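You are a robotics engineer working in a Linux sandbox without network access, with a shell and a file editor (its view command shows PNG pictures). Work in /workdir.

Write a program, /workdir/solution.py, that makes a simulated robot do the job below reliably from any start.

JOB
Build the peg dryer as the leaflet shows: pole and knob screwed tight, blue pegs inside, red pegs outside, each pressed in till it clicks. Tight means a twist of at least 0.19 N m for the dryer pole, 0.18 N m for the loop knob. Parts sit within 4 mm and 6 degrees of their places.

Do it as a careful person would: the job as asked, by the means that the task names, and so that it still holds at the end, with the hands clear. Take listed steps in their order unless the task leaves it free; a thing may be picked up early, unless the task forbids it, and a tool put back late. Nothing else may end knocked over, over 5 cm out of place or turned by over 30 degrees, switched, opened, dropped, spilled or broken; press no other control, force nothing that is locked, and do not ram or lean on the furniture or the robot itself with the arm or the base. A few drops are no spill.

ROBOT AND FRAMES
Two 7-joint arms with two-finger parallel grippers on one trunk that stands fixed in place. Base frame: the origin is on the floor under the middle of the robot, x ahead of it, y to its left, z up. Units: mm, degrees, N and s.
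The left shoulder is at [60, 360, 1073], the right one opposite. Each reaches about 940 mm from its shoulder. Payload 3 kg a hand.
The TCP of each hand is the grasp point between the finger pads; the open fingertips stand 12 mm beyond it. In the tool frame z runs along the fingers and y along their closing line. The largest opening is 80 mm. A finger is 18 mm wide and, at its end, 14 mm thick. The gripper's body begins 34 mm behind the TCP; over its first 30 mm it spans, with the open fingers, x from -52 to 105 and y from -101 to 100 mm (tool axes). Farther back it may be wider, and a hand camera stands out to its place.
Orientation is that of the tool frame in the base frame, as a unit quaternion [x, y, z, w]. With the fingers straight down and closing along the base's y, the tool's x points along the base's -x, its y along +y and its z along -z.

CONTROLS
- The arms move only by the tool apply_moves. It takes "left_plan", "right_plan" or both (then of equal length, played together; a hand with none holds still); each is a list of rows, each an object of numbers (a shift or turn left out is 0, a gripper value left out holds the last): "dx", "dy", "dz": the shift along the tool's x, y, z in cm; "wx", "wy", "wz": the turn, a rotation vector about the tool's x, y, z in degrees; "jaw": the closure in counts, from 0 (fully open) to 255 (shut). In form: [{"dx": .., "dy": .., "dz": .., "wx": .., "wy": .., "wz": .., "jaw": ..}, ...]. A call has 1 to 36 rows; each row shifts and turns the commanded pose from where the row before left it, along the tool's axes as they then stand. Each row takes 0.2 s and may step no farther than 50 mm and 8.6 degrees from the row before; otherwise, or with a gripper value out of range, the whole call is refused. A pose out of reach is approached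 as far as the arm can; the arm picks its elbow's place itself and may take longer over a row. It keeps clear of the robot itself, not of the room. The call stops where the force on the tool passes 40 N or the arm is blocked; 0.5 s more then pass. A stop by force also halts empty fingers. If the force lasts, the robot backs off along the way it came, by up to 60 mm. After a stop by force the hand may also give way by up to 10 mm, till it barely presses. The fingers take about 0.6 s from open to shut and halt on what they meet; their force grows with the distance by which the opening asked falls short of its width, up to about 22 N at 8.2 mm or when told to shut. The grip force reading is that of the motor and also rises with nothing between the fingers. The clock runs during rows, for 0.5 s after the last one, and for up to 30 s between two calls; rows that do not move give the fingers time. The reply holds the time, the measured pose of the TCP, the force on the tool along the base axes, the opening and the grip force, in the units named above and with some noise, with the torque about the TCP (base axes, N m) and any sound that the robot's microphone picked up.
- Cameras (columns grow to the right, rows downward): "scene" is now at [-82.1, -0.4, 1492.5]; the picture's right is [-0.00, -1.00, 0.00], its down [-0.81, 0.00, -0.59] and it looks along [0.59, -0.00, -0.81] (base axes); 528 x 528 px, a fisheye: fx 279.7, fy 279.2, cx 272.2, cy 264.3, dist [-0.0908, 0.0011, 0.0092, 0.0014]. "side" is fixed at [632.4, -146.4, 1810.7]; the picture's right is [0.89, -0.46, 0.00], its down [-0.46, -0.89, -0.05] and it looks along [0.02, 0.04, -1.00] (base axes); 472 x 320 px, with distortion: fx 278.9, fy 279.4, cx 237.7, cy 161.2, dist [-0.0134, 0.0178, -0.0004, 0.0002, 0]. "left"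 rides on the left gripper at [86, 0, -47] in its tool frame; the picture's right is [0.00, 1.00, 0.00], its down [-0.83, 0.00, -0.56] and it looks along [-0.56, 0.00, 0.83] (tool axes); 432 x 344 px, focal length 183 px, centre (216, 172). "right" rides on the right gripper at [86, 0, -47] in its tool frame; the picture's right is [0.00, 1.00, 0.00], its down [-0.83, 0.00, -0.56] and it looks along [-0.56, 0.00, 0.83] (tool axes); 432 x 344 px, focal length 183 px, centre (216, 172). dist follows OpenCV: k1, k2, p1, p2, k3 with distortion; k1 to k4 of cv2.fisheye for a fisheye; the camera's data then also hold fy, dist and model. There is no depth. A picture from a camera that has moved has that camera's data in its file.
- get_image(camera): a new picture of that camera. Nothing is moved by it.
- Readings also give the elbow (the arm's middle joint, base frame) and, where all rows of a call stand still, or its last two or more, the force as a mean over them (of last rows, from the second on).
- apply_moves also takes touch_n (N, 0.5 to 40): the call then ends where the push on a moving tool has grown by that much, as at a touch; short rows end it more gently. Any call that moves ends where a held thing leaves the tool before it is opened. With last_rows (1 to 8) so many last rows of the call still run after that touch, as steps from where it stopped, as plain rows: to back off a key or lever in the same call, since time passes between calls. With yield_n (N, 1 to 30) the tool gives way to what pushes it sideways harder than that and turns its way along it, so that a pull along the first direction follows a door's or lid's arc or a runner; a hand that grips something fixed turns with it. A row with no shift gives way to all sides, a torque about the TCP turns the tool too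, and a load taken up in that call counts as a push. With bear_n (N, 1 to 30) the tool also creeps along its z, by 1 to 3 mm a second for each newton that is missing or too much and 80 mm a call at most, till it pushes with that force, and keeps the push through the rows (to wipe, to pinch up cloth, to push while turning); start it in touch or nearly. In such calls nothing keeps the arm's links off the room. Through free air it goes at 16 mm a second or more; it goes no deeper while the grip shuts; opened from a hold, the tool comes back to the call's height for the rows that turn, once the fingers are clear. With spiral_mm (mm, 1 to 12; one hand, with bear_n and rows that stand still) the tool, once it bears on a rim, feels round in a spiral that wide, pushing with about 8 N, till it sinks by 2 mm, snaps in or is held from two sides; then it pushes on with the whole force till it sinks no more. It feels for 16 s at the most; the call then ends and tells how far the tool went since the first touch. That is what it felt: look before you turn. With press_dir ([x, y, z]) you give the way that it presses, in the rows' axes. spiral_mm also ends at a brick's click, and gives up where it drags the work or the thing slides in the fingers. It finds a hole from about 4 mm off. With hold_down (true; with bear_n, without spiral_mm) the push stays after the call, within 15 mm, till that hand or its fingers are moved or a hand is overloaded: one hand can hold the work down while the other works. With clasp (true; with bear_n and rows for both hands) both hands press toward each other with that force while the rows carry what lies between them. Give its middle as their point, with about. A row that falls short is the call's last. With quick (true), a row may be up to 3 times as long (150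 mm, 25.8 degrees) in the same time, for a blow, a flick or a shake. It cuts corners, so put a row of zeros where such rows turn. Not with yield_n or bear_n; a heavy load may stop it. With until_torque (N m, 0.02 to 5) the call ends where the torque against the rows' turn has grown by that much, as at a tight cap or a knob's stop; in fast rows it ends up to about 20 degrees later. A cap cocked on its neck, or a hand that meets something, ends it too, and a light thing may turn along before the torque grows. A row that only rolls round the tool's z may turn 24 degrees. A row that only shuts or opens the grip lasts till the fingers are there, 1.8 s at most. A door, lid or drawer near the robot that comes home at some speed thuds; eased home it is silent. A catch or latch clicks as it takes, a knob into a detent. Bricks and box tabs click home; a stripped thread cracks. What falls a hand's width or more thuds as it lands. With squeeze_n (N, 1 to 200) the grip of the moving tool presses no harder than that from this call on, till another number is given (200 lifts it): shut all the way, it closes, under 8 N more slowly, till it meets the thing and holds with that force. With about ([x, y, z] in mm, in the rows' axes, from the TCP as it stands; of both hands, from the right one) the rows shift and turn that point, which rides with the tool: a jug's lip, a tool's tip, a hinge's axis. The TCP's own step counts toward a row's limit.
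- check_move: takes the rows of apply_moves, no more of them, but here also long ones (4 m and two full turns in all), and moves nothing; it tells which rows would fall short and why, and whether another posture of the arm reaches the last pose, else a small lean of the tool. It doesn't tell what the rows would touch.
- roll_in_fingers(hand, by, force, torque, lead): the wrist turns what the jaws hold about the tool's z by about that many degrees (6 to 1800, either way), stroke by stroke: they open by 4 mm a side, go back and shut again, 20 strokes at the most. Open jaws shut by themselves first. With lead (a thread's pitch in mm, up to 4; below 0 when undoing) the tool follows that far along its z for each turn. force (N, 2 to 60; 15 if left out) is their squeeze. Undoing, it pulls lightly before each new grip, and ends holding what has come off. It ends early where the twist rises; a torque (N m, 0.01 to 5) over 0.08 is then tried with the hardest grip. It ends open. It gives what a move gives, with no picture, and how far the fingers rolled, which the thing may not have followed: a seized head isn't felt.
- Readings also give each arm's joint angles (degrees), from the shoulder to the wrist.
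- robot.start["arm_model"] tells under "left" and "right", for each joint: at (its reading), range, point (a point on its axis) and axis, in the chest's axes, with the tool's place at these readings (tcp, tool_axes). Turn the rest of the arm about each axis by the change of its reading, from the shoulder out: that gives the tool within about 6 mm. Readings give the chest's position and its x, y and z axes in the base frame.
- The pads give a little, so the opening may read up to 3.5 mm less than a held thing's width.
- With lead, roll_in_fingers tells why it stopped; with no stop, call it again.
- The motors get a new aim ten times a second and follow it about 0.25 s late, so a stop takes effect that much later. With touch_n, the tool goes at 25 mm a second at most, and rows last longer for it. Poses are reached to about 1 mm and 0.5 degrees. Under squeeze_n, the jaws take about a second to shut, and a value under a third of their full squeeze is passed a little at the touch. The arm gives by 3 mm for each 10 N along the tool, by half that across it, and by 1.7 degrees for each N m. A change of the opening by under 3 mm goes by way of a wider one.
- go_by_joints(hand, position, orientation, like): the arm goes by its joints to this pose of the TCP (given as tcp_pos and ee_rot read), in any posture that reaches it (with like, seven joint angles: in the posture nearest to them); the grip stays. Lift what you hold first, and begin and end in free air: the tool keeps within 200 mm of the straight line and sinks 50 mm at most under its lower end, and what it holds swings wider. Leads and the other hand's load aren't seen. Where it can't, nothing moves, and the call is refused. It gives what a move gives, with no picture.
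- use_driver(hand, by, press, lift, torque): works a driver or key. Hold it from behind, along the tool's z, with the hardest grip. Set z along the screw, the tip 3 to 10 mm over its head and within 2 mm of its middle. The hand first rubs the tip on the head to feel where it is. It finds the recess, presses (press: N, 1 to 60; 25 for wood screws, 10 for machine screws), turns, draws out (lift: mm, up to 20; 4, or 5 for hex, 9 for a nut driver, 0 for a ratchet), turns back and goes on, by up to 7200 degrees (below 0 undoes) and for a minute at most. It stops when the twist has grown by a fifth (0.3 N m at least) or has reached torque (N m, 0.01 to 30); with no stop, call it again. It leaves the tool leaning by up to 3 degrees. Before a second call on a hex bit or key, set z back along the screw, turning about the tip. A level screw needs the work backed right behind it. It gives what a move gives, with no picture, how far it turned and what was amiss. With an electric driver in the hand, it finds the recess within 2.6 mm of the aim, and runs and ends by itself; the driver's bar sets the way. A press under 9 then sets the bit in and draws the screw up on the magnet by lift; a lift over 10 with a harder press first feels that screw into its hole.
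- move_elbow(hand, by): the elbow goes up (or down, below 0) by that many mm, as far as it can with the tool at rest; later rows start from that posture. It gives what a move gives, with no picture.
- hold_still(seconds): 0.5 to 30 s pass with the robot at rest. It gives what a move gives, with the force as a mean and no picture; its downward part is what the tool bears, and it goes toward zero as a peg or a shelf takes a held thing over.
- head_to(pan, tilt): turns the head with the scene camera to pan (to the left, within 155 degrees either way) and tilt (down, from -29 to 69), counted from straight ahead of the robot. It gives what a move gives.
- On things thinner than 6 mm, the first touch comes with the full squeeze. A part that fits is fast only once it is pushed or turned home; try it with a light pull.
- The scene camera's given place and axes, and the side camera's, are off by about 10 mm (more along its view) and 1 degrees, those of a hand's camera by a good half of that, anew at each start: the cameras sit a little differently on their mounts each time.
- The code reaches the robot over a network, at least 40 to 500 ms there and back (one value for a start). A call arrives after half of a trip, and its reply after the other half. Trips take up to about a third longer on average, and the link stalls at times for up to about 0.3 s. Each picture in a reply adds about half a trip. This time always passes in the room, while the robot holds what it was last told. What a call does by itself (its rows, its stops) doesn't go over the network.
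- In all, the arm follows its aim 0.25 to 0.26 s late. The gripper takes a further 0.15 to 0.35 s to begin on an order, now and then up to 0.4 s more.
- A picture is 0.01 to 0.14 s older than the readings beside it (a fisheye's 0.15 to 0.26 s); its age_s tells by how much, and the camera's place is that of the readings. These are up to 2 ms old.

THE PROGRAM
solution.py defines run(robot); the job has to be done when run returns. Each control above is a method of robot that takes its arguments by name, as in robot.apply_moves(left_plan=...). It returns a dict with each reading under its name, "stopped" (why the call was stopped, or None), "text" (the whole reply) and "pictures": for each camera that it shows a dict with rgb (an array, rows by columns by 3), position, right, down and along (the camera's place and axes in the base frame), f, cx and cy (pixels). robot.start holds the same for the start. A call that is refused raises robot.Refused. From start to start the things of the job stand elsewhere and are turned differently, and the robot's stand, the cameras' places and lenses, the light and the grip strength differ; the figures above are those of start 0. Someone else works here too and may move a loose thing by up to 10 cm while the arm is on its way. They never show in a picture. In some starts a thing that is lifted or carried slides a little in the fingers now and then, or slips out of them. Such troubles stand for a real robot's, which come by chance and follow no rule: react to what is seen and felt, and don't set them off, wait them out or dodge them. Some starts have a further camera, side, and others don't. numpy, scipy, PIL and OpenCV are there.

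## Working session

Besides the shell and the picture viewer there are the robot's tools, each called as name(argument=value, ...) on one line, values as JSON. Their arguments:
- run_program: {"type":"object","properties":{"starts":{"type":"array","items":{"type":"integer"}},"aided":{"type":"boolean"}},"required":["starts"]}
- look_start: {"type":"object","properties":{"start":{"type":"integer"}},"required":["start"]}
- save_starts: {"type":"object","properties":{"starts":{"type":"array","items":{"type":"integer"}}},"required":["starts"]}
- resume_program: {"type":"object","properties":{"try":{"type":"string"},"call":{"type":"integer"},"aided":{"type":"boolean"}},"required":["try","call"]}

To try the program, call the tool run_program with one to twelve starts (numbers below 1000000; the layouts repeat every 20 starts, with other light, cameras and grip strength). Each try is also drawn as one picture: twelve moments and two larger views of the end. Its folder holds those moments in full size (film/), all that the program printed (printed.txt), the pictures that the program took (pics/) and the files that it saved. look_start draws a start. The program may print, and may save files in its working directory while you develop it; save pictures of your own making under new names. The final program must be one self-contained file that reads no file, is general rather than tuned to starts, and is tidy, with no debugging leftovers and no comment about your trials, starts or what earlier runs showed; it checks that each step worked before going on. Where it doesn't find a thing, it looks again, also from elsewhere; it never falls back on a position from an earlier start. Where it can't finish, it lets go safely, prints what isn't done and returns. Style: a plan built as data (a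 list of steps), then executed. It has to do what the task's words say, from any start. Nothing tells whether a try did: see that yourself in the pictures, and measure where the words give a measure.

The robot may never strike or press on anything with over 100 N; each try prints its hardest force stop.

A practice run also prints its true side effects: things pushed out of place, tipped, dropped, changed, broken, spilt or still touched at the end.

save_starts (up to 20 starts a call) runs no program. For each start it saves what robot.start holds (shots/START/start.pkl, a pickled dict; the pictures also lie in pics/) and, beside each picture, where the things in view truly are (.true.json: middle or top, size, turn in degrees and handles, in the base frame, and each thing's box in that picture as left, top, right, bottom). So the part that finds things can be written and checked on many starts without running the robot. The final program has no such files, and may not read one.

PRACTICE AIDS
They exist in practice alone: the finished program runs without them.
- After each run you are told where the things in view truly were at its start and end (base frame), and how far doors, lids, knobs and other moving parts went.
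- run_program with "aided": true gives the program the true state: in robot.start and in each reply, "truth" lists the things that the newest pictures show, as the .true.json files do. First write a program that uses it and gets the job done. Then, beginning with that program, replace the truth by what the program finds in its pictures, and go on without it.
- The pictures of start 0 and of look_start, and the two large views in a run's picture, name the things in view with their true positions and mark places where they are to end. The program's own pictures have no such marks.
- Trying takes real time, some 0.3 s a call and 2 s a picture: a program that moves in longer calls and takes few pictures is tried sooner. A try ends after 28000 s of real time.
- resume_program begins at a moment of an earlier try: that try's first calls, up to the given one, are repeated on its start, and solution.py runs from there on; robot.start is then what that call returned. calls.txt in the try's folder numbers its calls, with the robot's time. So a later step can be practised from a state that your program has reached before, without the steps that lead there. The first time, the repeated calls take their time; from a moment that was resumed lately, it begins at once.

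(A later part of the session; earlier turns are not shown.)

View /tmp/o.png

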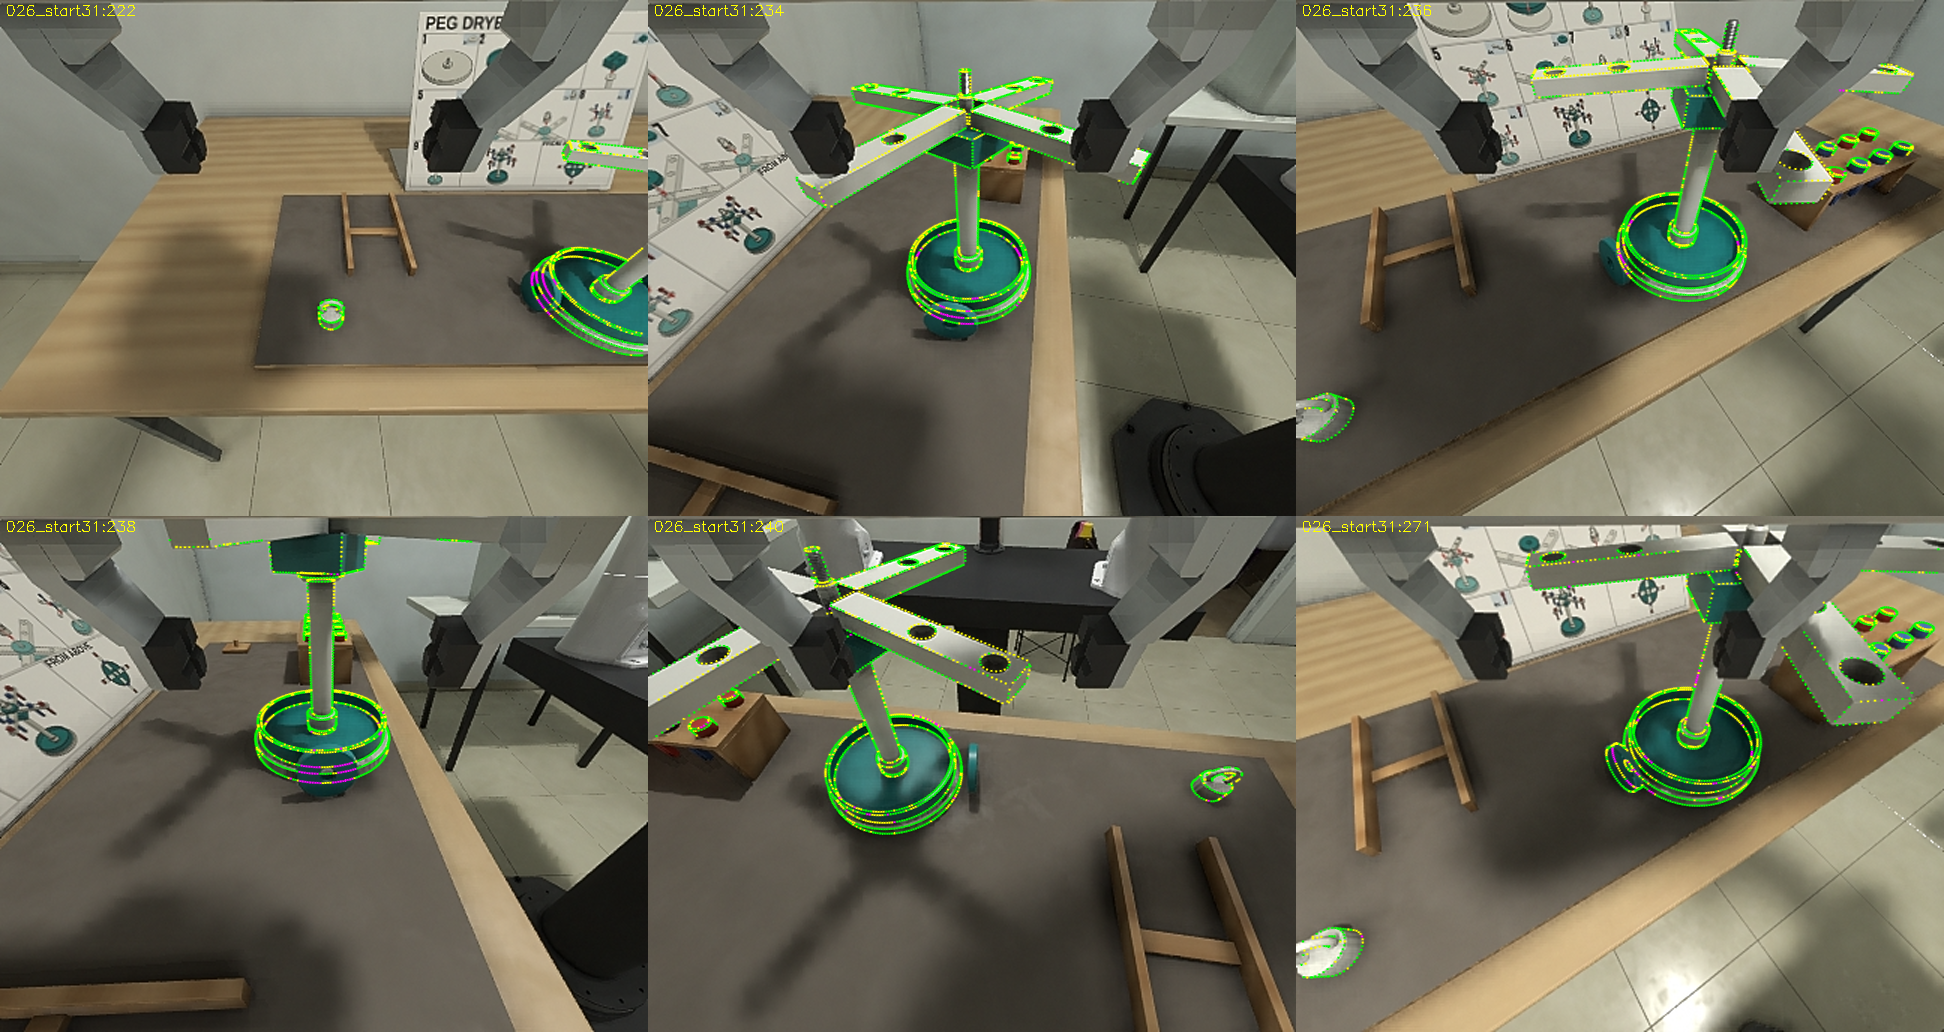

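```bash
cd /workdir && ls && ls runs | tail -20 && ls runs/026_start31 | head -30 && cat dev/build.py && wc -l src/*.py
```

```text
dev
pics
runs
shots
solution.py
src
src_v1
src_v2
src_v3
src_v4
src_v5
src_v6
start0
023_start12
023_start13
023_start14
023_start15
024_start16
024_start17
024_start18
024_start19
025_start20
025_start21
025_start22
025_start23
025_start24
025_start25
025_start26
025_start27
026_start28
026_start29
026_start30
026_start31
calls.txt
film
film.png
pics
printed.txt
s00.pkl
s01.pkl
s02.pkl
s03.pkl
s04.pkl
s05.pkl
s06.pkl
s07.pkl
s08.pkl
s09.pkl
s10.pkl
s11.pkl
s12.pkl
s13.pkl
s14.pkl
s15.pkl
solution.py
v0004.pkl
v0006.pkl
v0008.pkl
v0010.pkl
v0012.pkl
v0014.pkl
v0017.pkl
v0019.pkl
"""build.py final | dev [stop=N] [resume=runs/NNN_startK:step] [extra=file]"""
import sys,glob,pickle,zlib,base64
src='\n\n\n'.join(open(f).read().strip('\n') for f in sorted(glob.glob('/workdir/src/[a-y]_*.py')))+'\n'
o=dict(a.split('=') for a in sys.argv[2:])
if sys.argv[1]=='dev':
    res=''
    if 'resume' in o:
        run,step=o['resume'].split(':'); d=pickle.load(open('%s/s%02d.pkl'%(run,int(step)),'rb'))
        st=pickle.load(open('/workdir/shots/0/start.pkl','rb')); st['pictures']={k:{'position':v['position']} for k,v in st['pictures'].items()}; d['start']=st
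        res=base64.b64encode(zlib.compress(pickle.dumps(d))).decode(); print('resume at call',d['n'])
    src+='\n_STOP=%s\n_RESUME=%r\n'%(o.get('stop','None'),res)+open('/workdir/dev/wrap.py').read()
    if 'extra' in o: src+=open(o['extra']).read()
open('/workdir/solution.py','w').write(src); compile(src,'s','exec'); print(len(src.split('\n')),'lines')
   320 src/a_geom.py
   318 src/b_vision.py
   323 src/c_hand.py
   144 src/d_parts.py
   378 src/e_bench.py
   530 src/f_job.py
  2013 total
```

```bash
cd /workdir && cat src/e_bench.py
```

```text
# ----------------------------------------------------------------------------------------
# What is on the table

TABLE_HEIGHT = 750
BOARD = 9
RACK_HEIGHT = 62
WORK_SPOT = np.array([660, -30])

# Wide views, in sets, for the left hand and mirrored for the right: x, y, height above the table, yaw.
OVERVIEWS = [[(540, 170, 280, 0), (540, 340, 280, 0)], [(620, 90, 260, 25), (620, 400, 260, -25)],
             [(600, -20, 290, 0), (680, 250, 280, 0)]]

# Views of one point: the wrist's turn, the hand's pitch, the camera's distance and its shift sideways.
FOR_THE_CAMERA = [(-125, 0, 160, 0), (-45, 25, 180, 50), (-45, -22, 180, -50), (40, 15, 150, 0), (40, 0, 230, 70),
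                  (130, 0, 160, 0)]
ALL_ROUND = [(-90, 0, 190, 0), (0, 10, 190, 0), (100, 0, 190, 0)]
CLOSE_UP = [(-110, 0, 160, 0), (-45, 5, 160, 0), (20, 15, 160, 0), (100, 0, 160, 0)]


def viewpoint(target, yaw, pitch, distance):
    """The tool pose from which the camera looks straight at the target."""
    return shift(*target) @ down(yaw, pitch) @ shift(*-place_of(CAMERA @ shift(z=distance)))


class Bench:
    """The hands, what is known of the table, and the looking that keeps it up to date.  hand is the one at work
    and user the one that the step is meant for.  The parts are loose, in a hand or built; fast names those that
    are screwed tight or have clicked.  Homes are the places where the parts were laid out, and fixtures the
    holders there.  Snags are the tool poses on the way to which the fingers met something unknown, and mishap
    is the point of the table over which the last trouble came."""

    def __init__(self, robot):
        self.hands = {side: Hand(robot, side) for side in ("left", "right")}
        self.hand = self.user = None
        self.table, self.tables, self.spot = TABLE_HEIGHT, {}, WORK_SPOT
        self.loose, self.fixtures, self.homes, self.built, self.fast = [], [], [], {}, set()
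        self.snags, self.mishap = [], None

    @property
    def bodies(self):
        return self.loose + self.fixtures + list(self.built.values())

    def both_hands(self):
        return sorted(self.hands.values(), key=lambda hand: hand is not self.user)

    def missing(self, kind):
        return KINDS[kind].count - sum(body.kind == kind for body in self.bodies)

    def vacant_homes(self, kind, without=None):
        return [home for home in self.homes if KINDS[home.kind] is KINDS[kind] and all(
            part is without or norm(part.middle - home.middle) > 20 for part in self.loose)]

    def seat_pose(self, seat):
        """Where the part is to end, upright.  The hub is turned so that the arms will suit the right hand."""
        if not seat.onto:
            return shift(*self.spot, self.table)
        mouth = self.built[seat.onto].pose @ seat.mouth
        yaw = self.hands["right"].bearing(place_of(mouth)) - 56 if seat.kind == "hub" else yaw_of(mouth)
        return shift(*place_of(mouth)) @ turn(z=yaw) @ shift(z=-seat.depth)

    # Getting about

    def clutter(self, hand=None, without=None):
        table = min(self.table, without.points[:, 2].min()) if without else self.table
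        return Clutter(hand or self.hand, [body for body in self.bodies if body is not without], table)

    def travel(self, goal, width=None):
        hand = self.hand
        hand.raise_elbow()
        route, brisk = Route(self.clutter(), goal, max(hand.width, width or 0)), 30 if hand.load else 45
        for finder, margin, pace in ((route.plain, 15, brisk), (route.plain, 6, 20), (route.winding, 7, 12)):
            way = finder(margin)
            if way:
                hand.path().to(*way, pace=pace, width=width).rest(2).run()
                return
        raise Trouble("there is no clear way")

    def parking(self, hand):
        return shift(470, 400 * hand.sign, self.table + 300) @ down(0)

    def clear_the_view(self):
        for hand in self.hands.values():
            goal = self.parking(hand)
            hand.path().up(max(0, goal[2, 3] - hand.aim[2, 3]), 40).to(goal, width=80).run()

    def park(self):
        self.travel(self.parking(self.hand))

    def take_over(self, hand):
        """Parks the other hand.  Each arm has its own idea of the table's height."""
        if self.hand is not hand:
            if self.hand:
                self.park()
            self.hand = hand
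            self.raise_table(self.tables.get(hand.side, self.table) - self.table, self.bodies + self.homes)

    def raise_table(self, rise, bodies):
        self.table += rise
        for body in bodies:
            body.pose = shift(z=rise) @ body.pose

    def photograph(self, stations):
        """Pictures from the stations.  Each is a list of poses, of which the first free one is taken, if any."""
        hand, clutter, views = self.hand, self.clutter(), []
        for poses in stations:
            for pose in poses:
                if hand.slack(pose) > 3 and clutter.gap(pose, 80) > 20:
                    self.travel(pose, None if hand.load else 80)
                    views.append(hand.look())
                    break
        return views

    def look_round(self, target, stations):
        bearing, sign = self.hand.bearing(target), self.hand.sign
        return self.photograph(
            [[viewpoint(target, bearing - sign * (45 + twist), pitch, distance + more) @ shift(y=aside)
              for more in range(0, 160, 30)] for twist, pitch, distance, aside in stations])

    def outlooks(self):
        """Yields one set of pictures of the table after another, each from other places."""
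        sign = self.hand.sign
        for stations in OVERVIEWS:
            yield self.photograph([[shift(x, y * sign, self.table + height + more) @ down(yaw * sign, 8)
                                    for more in (0, 50)] for x, y, height, yaw in stations])
            if stations is OVERVIEWS[0] and "foot" in self.built:
                yield self.look_round(self.built["foot"].middle, ALL_ROUND)

    # Finding the parts

    def spots(self, level, near=None, reach=150):
        spots = [np.array([x, y, level]) for x in range(540, 961, TILE) for y in range(-600, 601, TILE)]
        return [spot for spot in spots if norm((spot - self.hand.shoulder)[:2]) < 900
                and (near is None or norm((spot - near)[:2]) < reach)]

    def find(self, views, kind):
        """Adds the parts of a kind that wait upright in their holders or on the table to the known ones."""
        rests, others = [(grounded(kind, UPRIGHT), min(SHAPES[kind].period, 180))], self.bodies
        if "peg" in kind:
            others.append(Body("rack", shift(750, 0, self.table), Shape([box(500, 1300, (0, RACK_HEIGHT))])))
        for score, body in search(views, kind, rests, self.spots(self.table + KINDS[kind].stand), others):
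            if self.missing(kind) and score > 0.6 and not overlaps(body, self.loose):
                if kind == "arm":
                    self.tell_ends(views, body)
                self.loose.append(body)

    def tell_ends(self, views, arm):
        """An arm's outline is nearly the same either way round; its holes tell which way it lies."""
        rivals = [arm.copy(), arm.copy(about(shift(*arm.middle), turn(z=180)) @ arm.pose)]
        rows = grid(steps(3, 1), steps(3, 1), wz=steps(2, 1))
        scores = [sum(Freedom([rival.copy()], shift(*arm.middle), [10] * 6).scan([view], self.bodies, rows, 1, False)
                      for view in views) for rival in rivals]
        arm.pose = rivals[int(np.argmax(scores))].pose

    def survey(self, kinds, marks):
        """Finds this hand's parts, then adjusts its camera on them, looking mainly at the marks."""
        self.loose = [part for part in self.loose if part.kind not in kinds]
        for views in self.outlooks():
            for kind in filter(self.missing, kinds):
                self.find(views, kind)
            if not any(map(self.missing, kinds)):
                break
        parts = [part for part in self.loose if part.kind in kinds]
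        if sum(map(self.missing, kinds)) > 2 or all(map(self.missing, marks)):
            raise Trouble("too few of the parts are to be seen")
        self.place_fixtures()
        target = np.mean([part.middle + [0, 0, part.shape.height / 2] for part in parts if part.kind in marks], 0)
        rise, doubtful = fit_mount(views + self.look_round(target, FOR_THE_CAMERA), parts, self.bodies)
        self.raise_table(rise, [body for body in self.bodies if body not in parts])
        self.tables[self.hand.side] = self.table
        self.loose = [part for part in self.loose if part not in doubtful]
        self.place_fixtures()

    def place_fixtures(self):
        """The pegs wait in a rack, the arms on two rails and the pole on a stand."""
        self.homes, self.fixtures = [part.copy() for part in self.loose], []
        heads, arms, poles = ([part for part in self.loose if word in part.kind] for word in ("peg", "arm", "pole"))
        if heads:
            centre, (length, width), yaw = cv2.minAreaRect(np.float32([part.middle[:2] for part in heads]))
            rack = Shape([box(length + 44, width + 44, (0, RACK_HEIGHT))])
            self.fixtures.append(Body("rack", shift(*centre, self.table) @ turn(z=yaw), rack))
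        if arms:
            rows = [(arm, moved(inv(arm.pose), np.array([place_of(other.pose) for other in arms]))) for arm in arms]
            abreast = [(arm, row[np.abs(row[:, 0]) < 8, 1]) for arm, row in rows]
            first, across = max(abreast, key=lambda row: len(row[1]))
            rails = [Block((x - 4, x + 4), (across.min() - 18, across.max() + 18), (0, 19.5)) for x in (15, 105)]
            rails.append(Block((19, 101), (across.mean() - 7, across.mean() + 7), (0, 4)))
            frame = shift(*place_of(first.pose)[:2], self.table) @ turn(z=yaw_of(first.pose))
            self.fixtures.append(Body("rails", frame, Shape(rails)))
        for pole in poles:
            stand = Shape([box(52, 52, (0, 7.5)), Rod(5, (8, 24))])
            self.fixtures.append(Body("stand", shift(*pole.middle[:2], self.table), stand))

    def guesses(self, views, kind, near=None, reach=75):
        """Where the pictures may show a stray part, lying in any way on the table or on top of something,
        or back in a home or a seat.  Returns scores and bodies, best first."""
        others, period = self.bodies, SHAPES[kind].period
        rests = [(grounded(kind, rest.turned), period if tilt_of(rest.turned) % 180 < 1 else 360)
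                 for rest in KINDS[kind].rests]
        spots = self.spots(self.table, near, reach)
        ledges = [body.points for body in others if body.kind in ("rack", "rails", "foot", "hub", "arm")]
        tops = [{round(np.median(points[points[:, 2] > points[:, 2].mean(), 2]) - self.table, -1) for points in ledges
                 if norm((points - spot)[:, :2], axis=1).min() < 45} for spot in spots]
        spots += [spot + [0, 0, top] for spot, levels in zip(spots, tops) for top in levels]
        found = search(views, kind, rests, spots, others)
        seats = [seat for seat in SEATS.values()
                 if seat.kind == kind and seat.onto in self.built and seat.name not in self.built]
        rows = grid(steps(3, 1.5), steps(3, 1.5), np.arange(0, 13, 1.5), wz=steps(90 * (90 <= period <= 180), 10))
        for pose in [home.pose for home in self.vacant_homes(kind)] + [self.seat_pose(seat) for seat in seats]:
            body = Body(kind, pose)
            showing, share = best_views(views, body, others)
            if share > 0.2 and (near is None or norm(body.middle - near) < reach):
                found.append((Freedom([body], pose, [20, 20, 20, 1, 1, 200]).scan(showing, others, rows, 1.5), body))
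        return sorted(found, key=lambda item: -item[0])

    def identify(self, views, kind, near):
        """Measures a stray part in close pictures.  Returns how well they bear it out, and the part, if they do."""
        others, results = self.bodies, [(0.6, None)]
        for _, guess in self.guesses(views, kind, near)[:8]:
            for level in (True, False):
                quality, body = polish(views, guess, others, level)
                sunk = self.table - body.points[:, 2].min()
                if sunk < BOARD + 2 and not overlaps(body, [other for other in others if other.kind == kind]):
                    results.append((quality + 0.04 * level, body))
        return max(results, key=lambda result: result[0])

    def inspect(self, kind, point):
        views = self.look_round(point, CLOSE_UP)
        return self.identify(views, kind, point) if views else (0, None)

    def leads(self, kind):
        """Yields the points where a stray part may be: that of the last mishap, then those that wide pictures
        suggest, if need be the other hand's too."""
        if self.mishap is not None:
            yield self.mishap
        for hand in self.both_hands():
            self.take_over(hand)
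            for views in filter(None, self.outlooks()):
                points = []
                for score, guess in self.guesses(views, kind):
                    if score > 0.45 and all(norm(guess.middle - point) > 45 for point in points):
                        points.append(guess.middle)
                yield from points[:3]

    def take_stock(self, kind):
        """Looks for the parts of a kind that are unaccounted for.  The edges of known parts may feign one
        next to them, so a faint find there counts only if nothing better turns up."""
        faint = [(0, None)]
        for point in self.leads(kind):
            quality, part = self.inspect(kind, point)
            alike = [body for body in self.bodies if body.shape.colour == SHAPES[kind].colour]
            if part and quality < 0.82 and part.clearance(alike) < 10:
                faint.append((quality, part))
            elif part:
                self.loose.append(part)
            if not self.missing(kind):
                return
        _, part = max(faint, key=lambda find: find[0])
        if part and not overlaps(part, self.loose):
            self.loose.append(part)

    def find_the_rest(self):
        for kind in filter(self.missing, KINDS):
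            self.take_stock(kind)

    def locate(self, part, view, reach):
        """Measures a loose part anew and returns how far it is from where it was thought to be."""
        others, home, results = self.bodies, part.pose, []
        turning = part.shape.period > 0 or tilt_of(home) > 10
        for span, bonus in ((0, 0.05), (reach, 0)):
            part.pose = home
            freedom = Freedom([part], shift(*part.middle), [5, 5, 0.2, 0, 0, 5 * turning])
            freedom.scan([view], others, grid(steps(span, 1.5), steps(span, 1.5), wz=steps(span * turning, 1.5)), 1.5)
            support = fit([view], [part], [freedom], others)[part]
            plain, coloured = (freedom.scan([view], others, grid(), 1.5, by_colour) for by_colour in (False, True))
            results.append((support + max(plain - 0.15, coloured) + bonus, part.pose))
        quality, part.pose = max(results, key=lambda result: result[0])
        if quality < 1:
            self.loose.remove(part)
            raise Trouble("the %s is no longer where it was" % part.kind)
        return norm(place_of(part.pose) - place_of(home))

    # Watching the dryer and the part in the fingers

    def track_dryer(self, views, rise=0.05):
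        """Measures all that is built so far.  Hub and arms have play until the knob is tight.
        Foot, dish and arms start from their seats each time, so that errors don't add up while they are hidden."""
        built, others = self.built, self.bodies
        everything, axis = list(built.values()), built.get("pole", built["foot"]).middle
        base, bottom = built.get("dish", built["foot"]), [b for b in everything if b.kind in ("foot", "dish")]
        for body in bottom:
            body.pose = shift(*(axis - body.middle)[:2]) @ body.pose
        whole = Freedom(everything, built["foot"].pose, [1.5, 1.5, rise, 0, 0, 0])
        showing, share = best_views(views, base, others)
        if share > 0.15 and whole.scan(showing, others, grid(steps(9, 1.5), steps(9, 1.5)), 1.5, judges=[base]) < 0.35:
            self.refind_dryer(views, base)
        freedoms, give = [whole], 0.15 if "knob" in self.fast else 1
        freedoms += [Freedom([body], body.pose, [0.5, 0.5, 0.2, 0, 0, 0]) for body in bottom]
        if "hub" in built:
            crown = [body for body in everything if body.kind not in ("foot", "dish", "pole")]
            judges = [body for body in crown if body.kind in ("hub", "arm")]
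            cross = Freedom(crown, shift(*built["hub"].middle), [0.3, 0.3, 0.1, 2 * give, 2 * give, 6])
            cross.scan(views, others, grid(wz=steps(45, 0.75)), 1.5, judges=judges)
            freedoms.append(cross)
        freedoms += [self.track_arm(name, views, give) for name in ARMS if name in built]
        freedoms += [Freedom([b], b.pose, [0.3, 0.3, 0.5, 0.5, 0.5, 0]) for b in everything if b.kind == "disc"]
        fit(views, [b for b in everything if b.kind != "knob" and "peg" not in b.kind], freedoms, others)
        self.table += whole.used[2]

    def track_arm(self, name, views, give):
        """Finds roughly how an arm hangs in its socket, and returns the freedom that is left to it and its pegs."""
        arm, socket = self.built[name], self.built["hub"].pose @ SEATS[name].mouth
        riders = [arm] + [peg for other, peg in self.built.items() if SEATS[other].onto == name]
        back = socket @ shift(z=-SEATS[name].depth) @ inv(arm.pose)
        for body in riders:
            body.pose = back @ body.pose
        freedom = Freedom(riders, socket, [0.3, 0.3, 0.2, 1.5 * give, 3 * give, 1.5])
        freedom.scan(views, self.bodies, grid(wy=steps(8 * give, 1), wz=steps(3, 1)), 1, False, [arm])
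        return freedom

    def refind_dryer(self, views, base):
        spots = self.spots(base.pose[2, 3], base.middle)
        found = search(views, base.kind, [(UPRIGHT, 0)], spots, self.loose + self.fixtures)
        if not found or found[0][0] < 0.4:
            raise Trouble("the dryer is not to be seen")
        self.shift_dryer(found[0][1].middle - base.middle)
        raise Trouble("the dryer has moved")

    def on_foot(self, body):
        return "foot" in self.built and norm((body.middle - self.built["foot"].middle)[:2]) < 70

    def shift_dryer(self, way):
        for body in [*filter(self.on_foot, self.loose), *self.built.values()]:
            body.pose = shift(*way[:2]) @ body.pose

    def study(self):
        """Measures the dryer from several sides, with the hand that is to work on it."""
        top = max(body.points[:, 2].max() for body in self.built.values())
        views = self.look_round([*self.built["foot"].middle[:2], max(top - 50, self.table + 20)], ALL_ROUND)
        if not views:
            raise Trouble("the dryer can't be looked at")
        for _ in range(2):
            self.track_dryer(views, rise=1 if len(views) > 1 else 0.05)

    def height_in(self, seat, views):
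        """How far above its seat the pictures show a built part; infinite if they don't show it."""
        part = self.built[seat.name]
        others = [other for other in self.bodies if other is not part]
        trial = part.copy(shift(z=self.seat_pose(seat)[2, 3] - part.pose[2, 3]) @ part.pose)
        freedom = Freedom([trial], trial.pose, [1, 1, 5, 1, 1, 100])
        rows = grid(z=np.arange(-2, 14, 0.5), wz=steps(90 * (seat.kind == "knob"), 10))
        score = freedom.scan(best_views(views, trial, others)[0], others, rows, 0.8, False)
        part.pose = part.pose @ turn(z=freedom.used[5])
        return freedom.used[2] if score > 0.45 else np.inf

    def check_load(self, view):
        """Measures the part in the fingers, which may have slid in them.  Returns whether it shows well."""
        hand, part, others, results = self.hand, view.load, self.bodies, []
        if not hand.holds(hand.grasp.width):
            if hand.width <= SHUT:
                hand.load = None
                raise Trouble("the %s is no longer in the fingers" % part.kind)
            return False
        cases = [(False, [0.4, 0.3, 0.4, 0.5, 0.7, 0.5], grid()),
                 (True, [1.5, 0.4, 4, 1, 4, 1], grid(x=steps(10, 1), z=steps(12, 1), wy=steps(15, 1.5)))]
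        for slid, spread, rows in cases:
            part.pose = view.tool @ hand.gripped
            freedom = Freedom([part], view.tool, spread)
            freedom.scan([view], others, rows, 0.8, False)
            support = fit([view], [part], [freedom], others)[part]
            score = freedom.scan([view], others, grid(), 0.8, False)
            results.append((support + score - 0.1 * slid, support, slid, inv(view.tool) @ part.pose))
        _, support, slid, hold = max(results, key=lambda result: result[0])
        if support > 0.35:
            hand.hold, hand.gripped = hold, hold if slid else hand.gripped
        part.pose = view.tool @ hand.hold
        return support > 0.35
```

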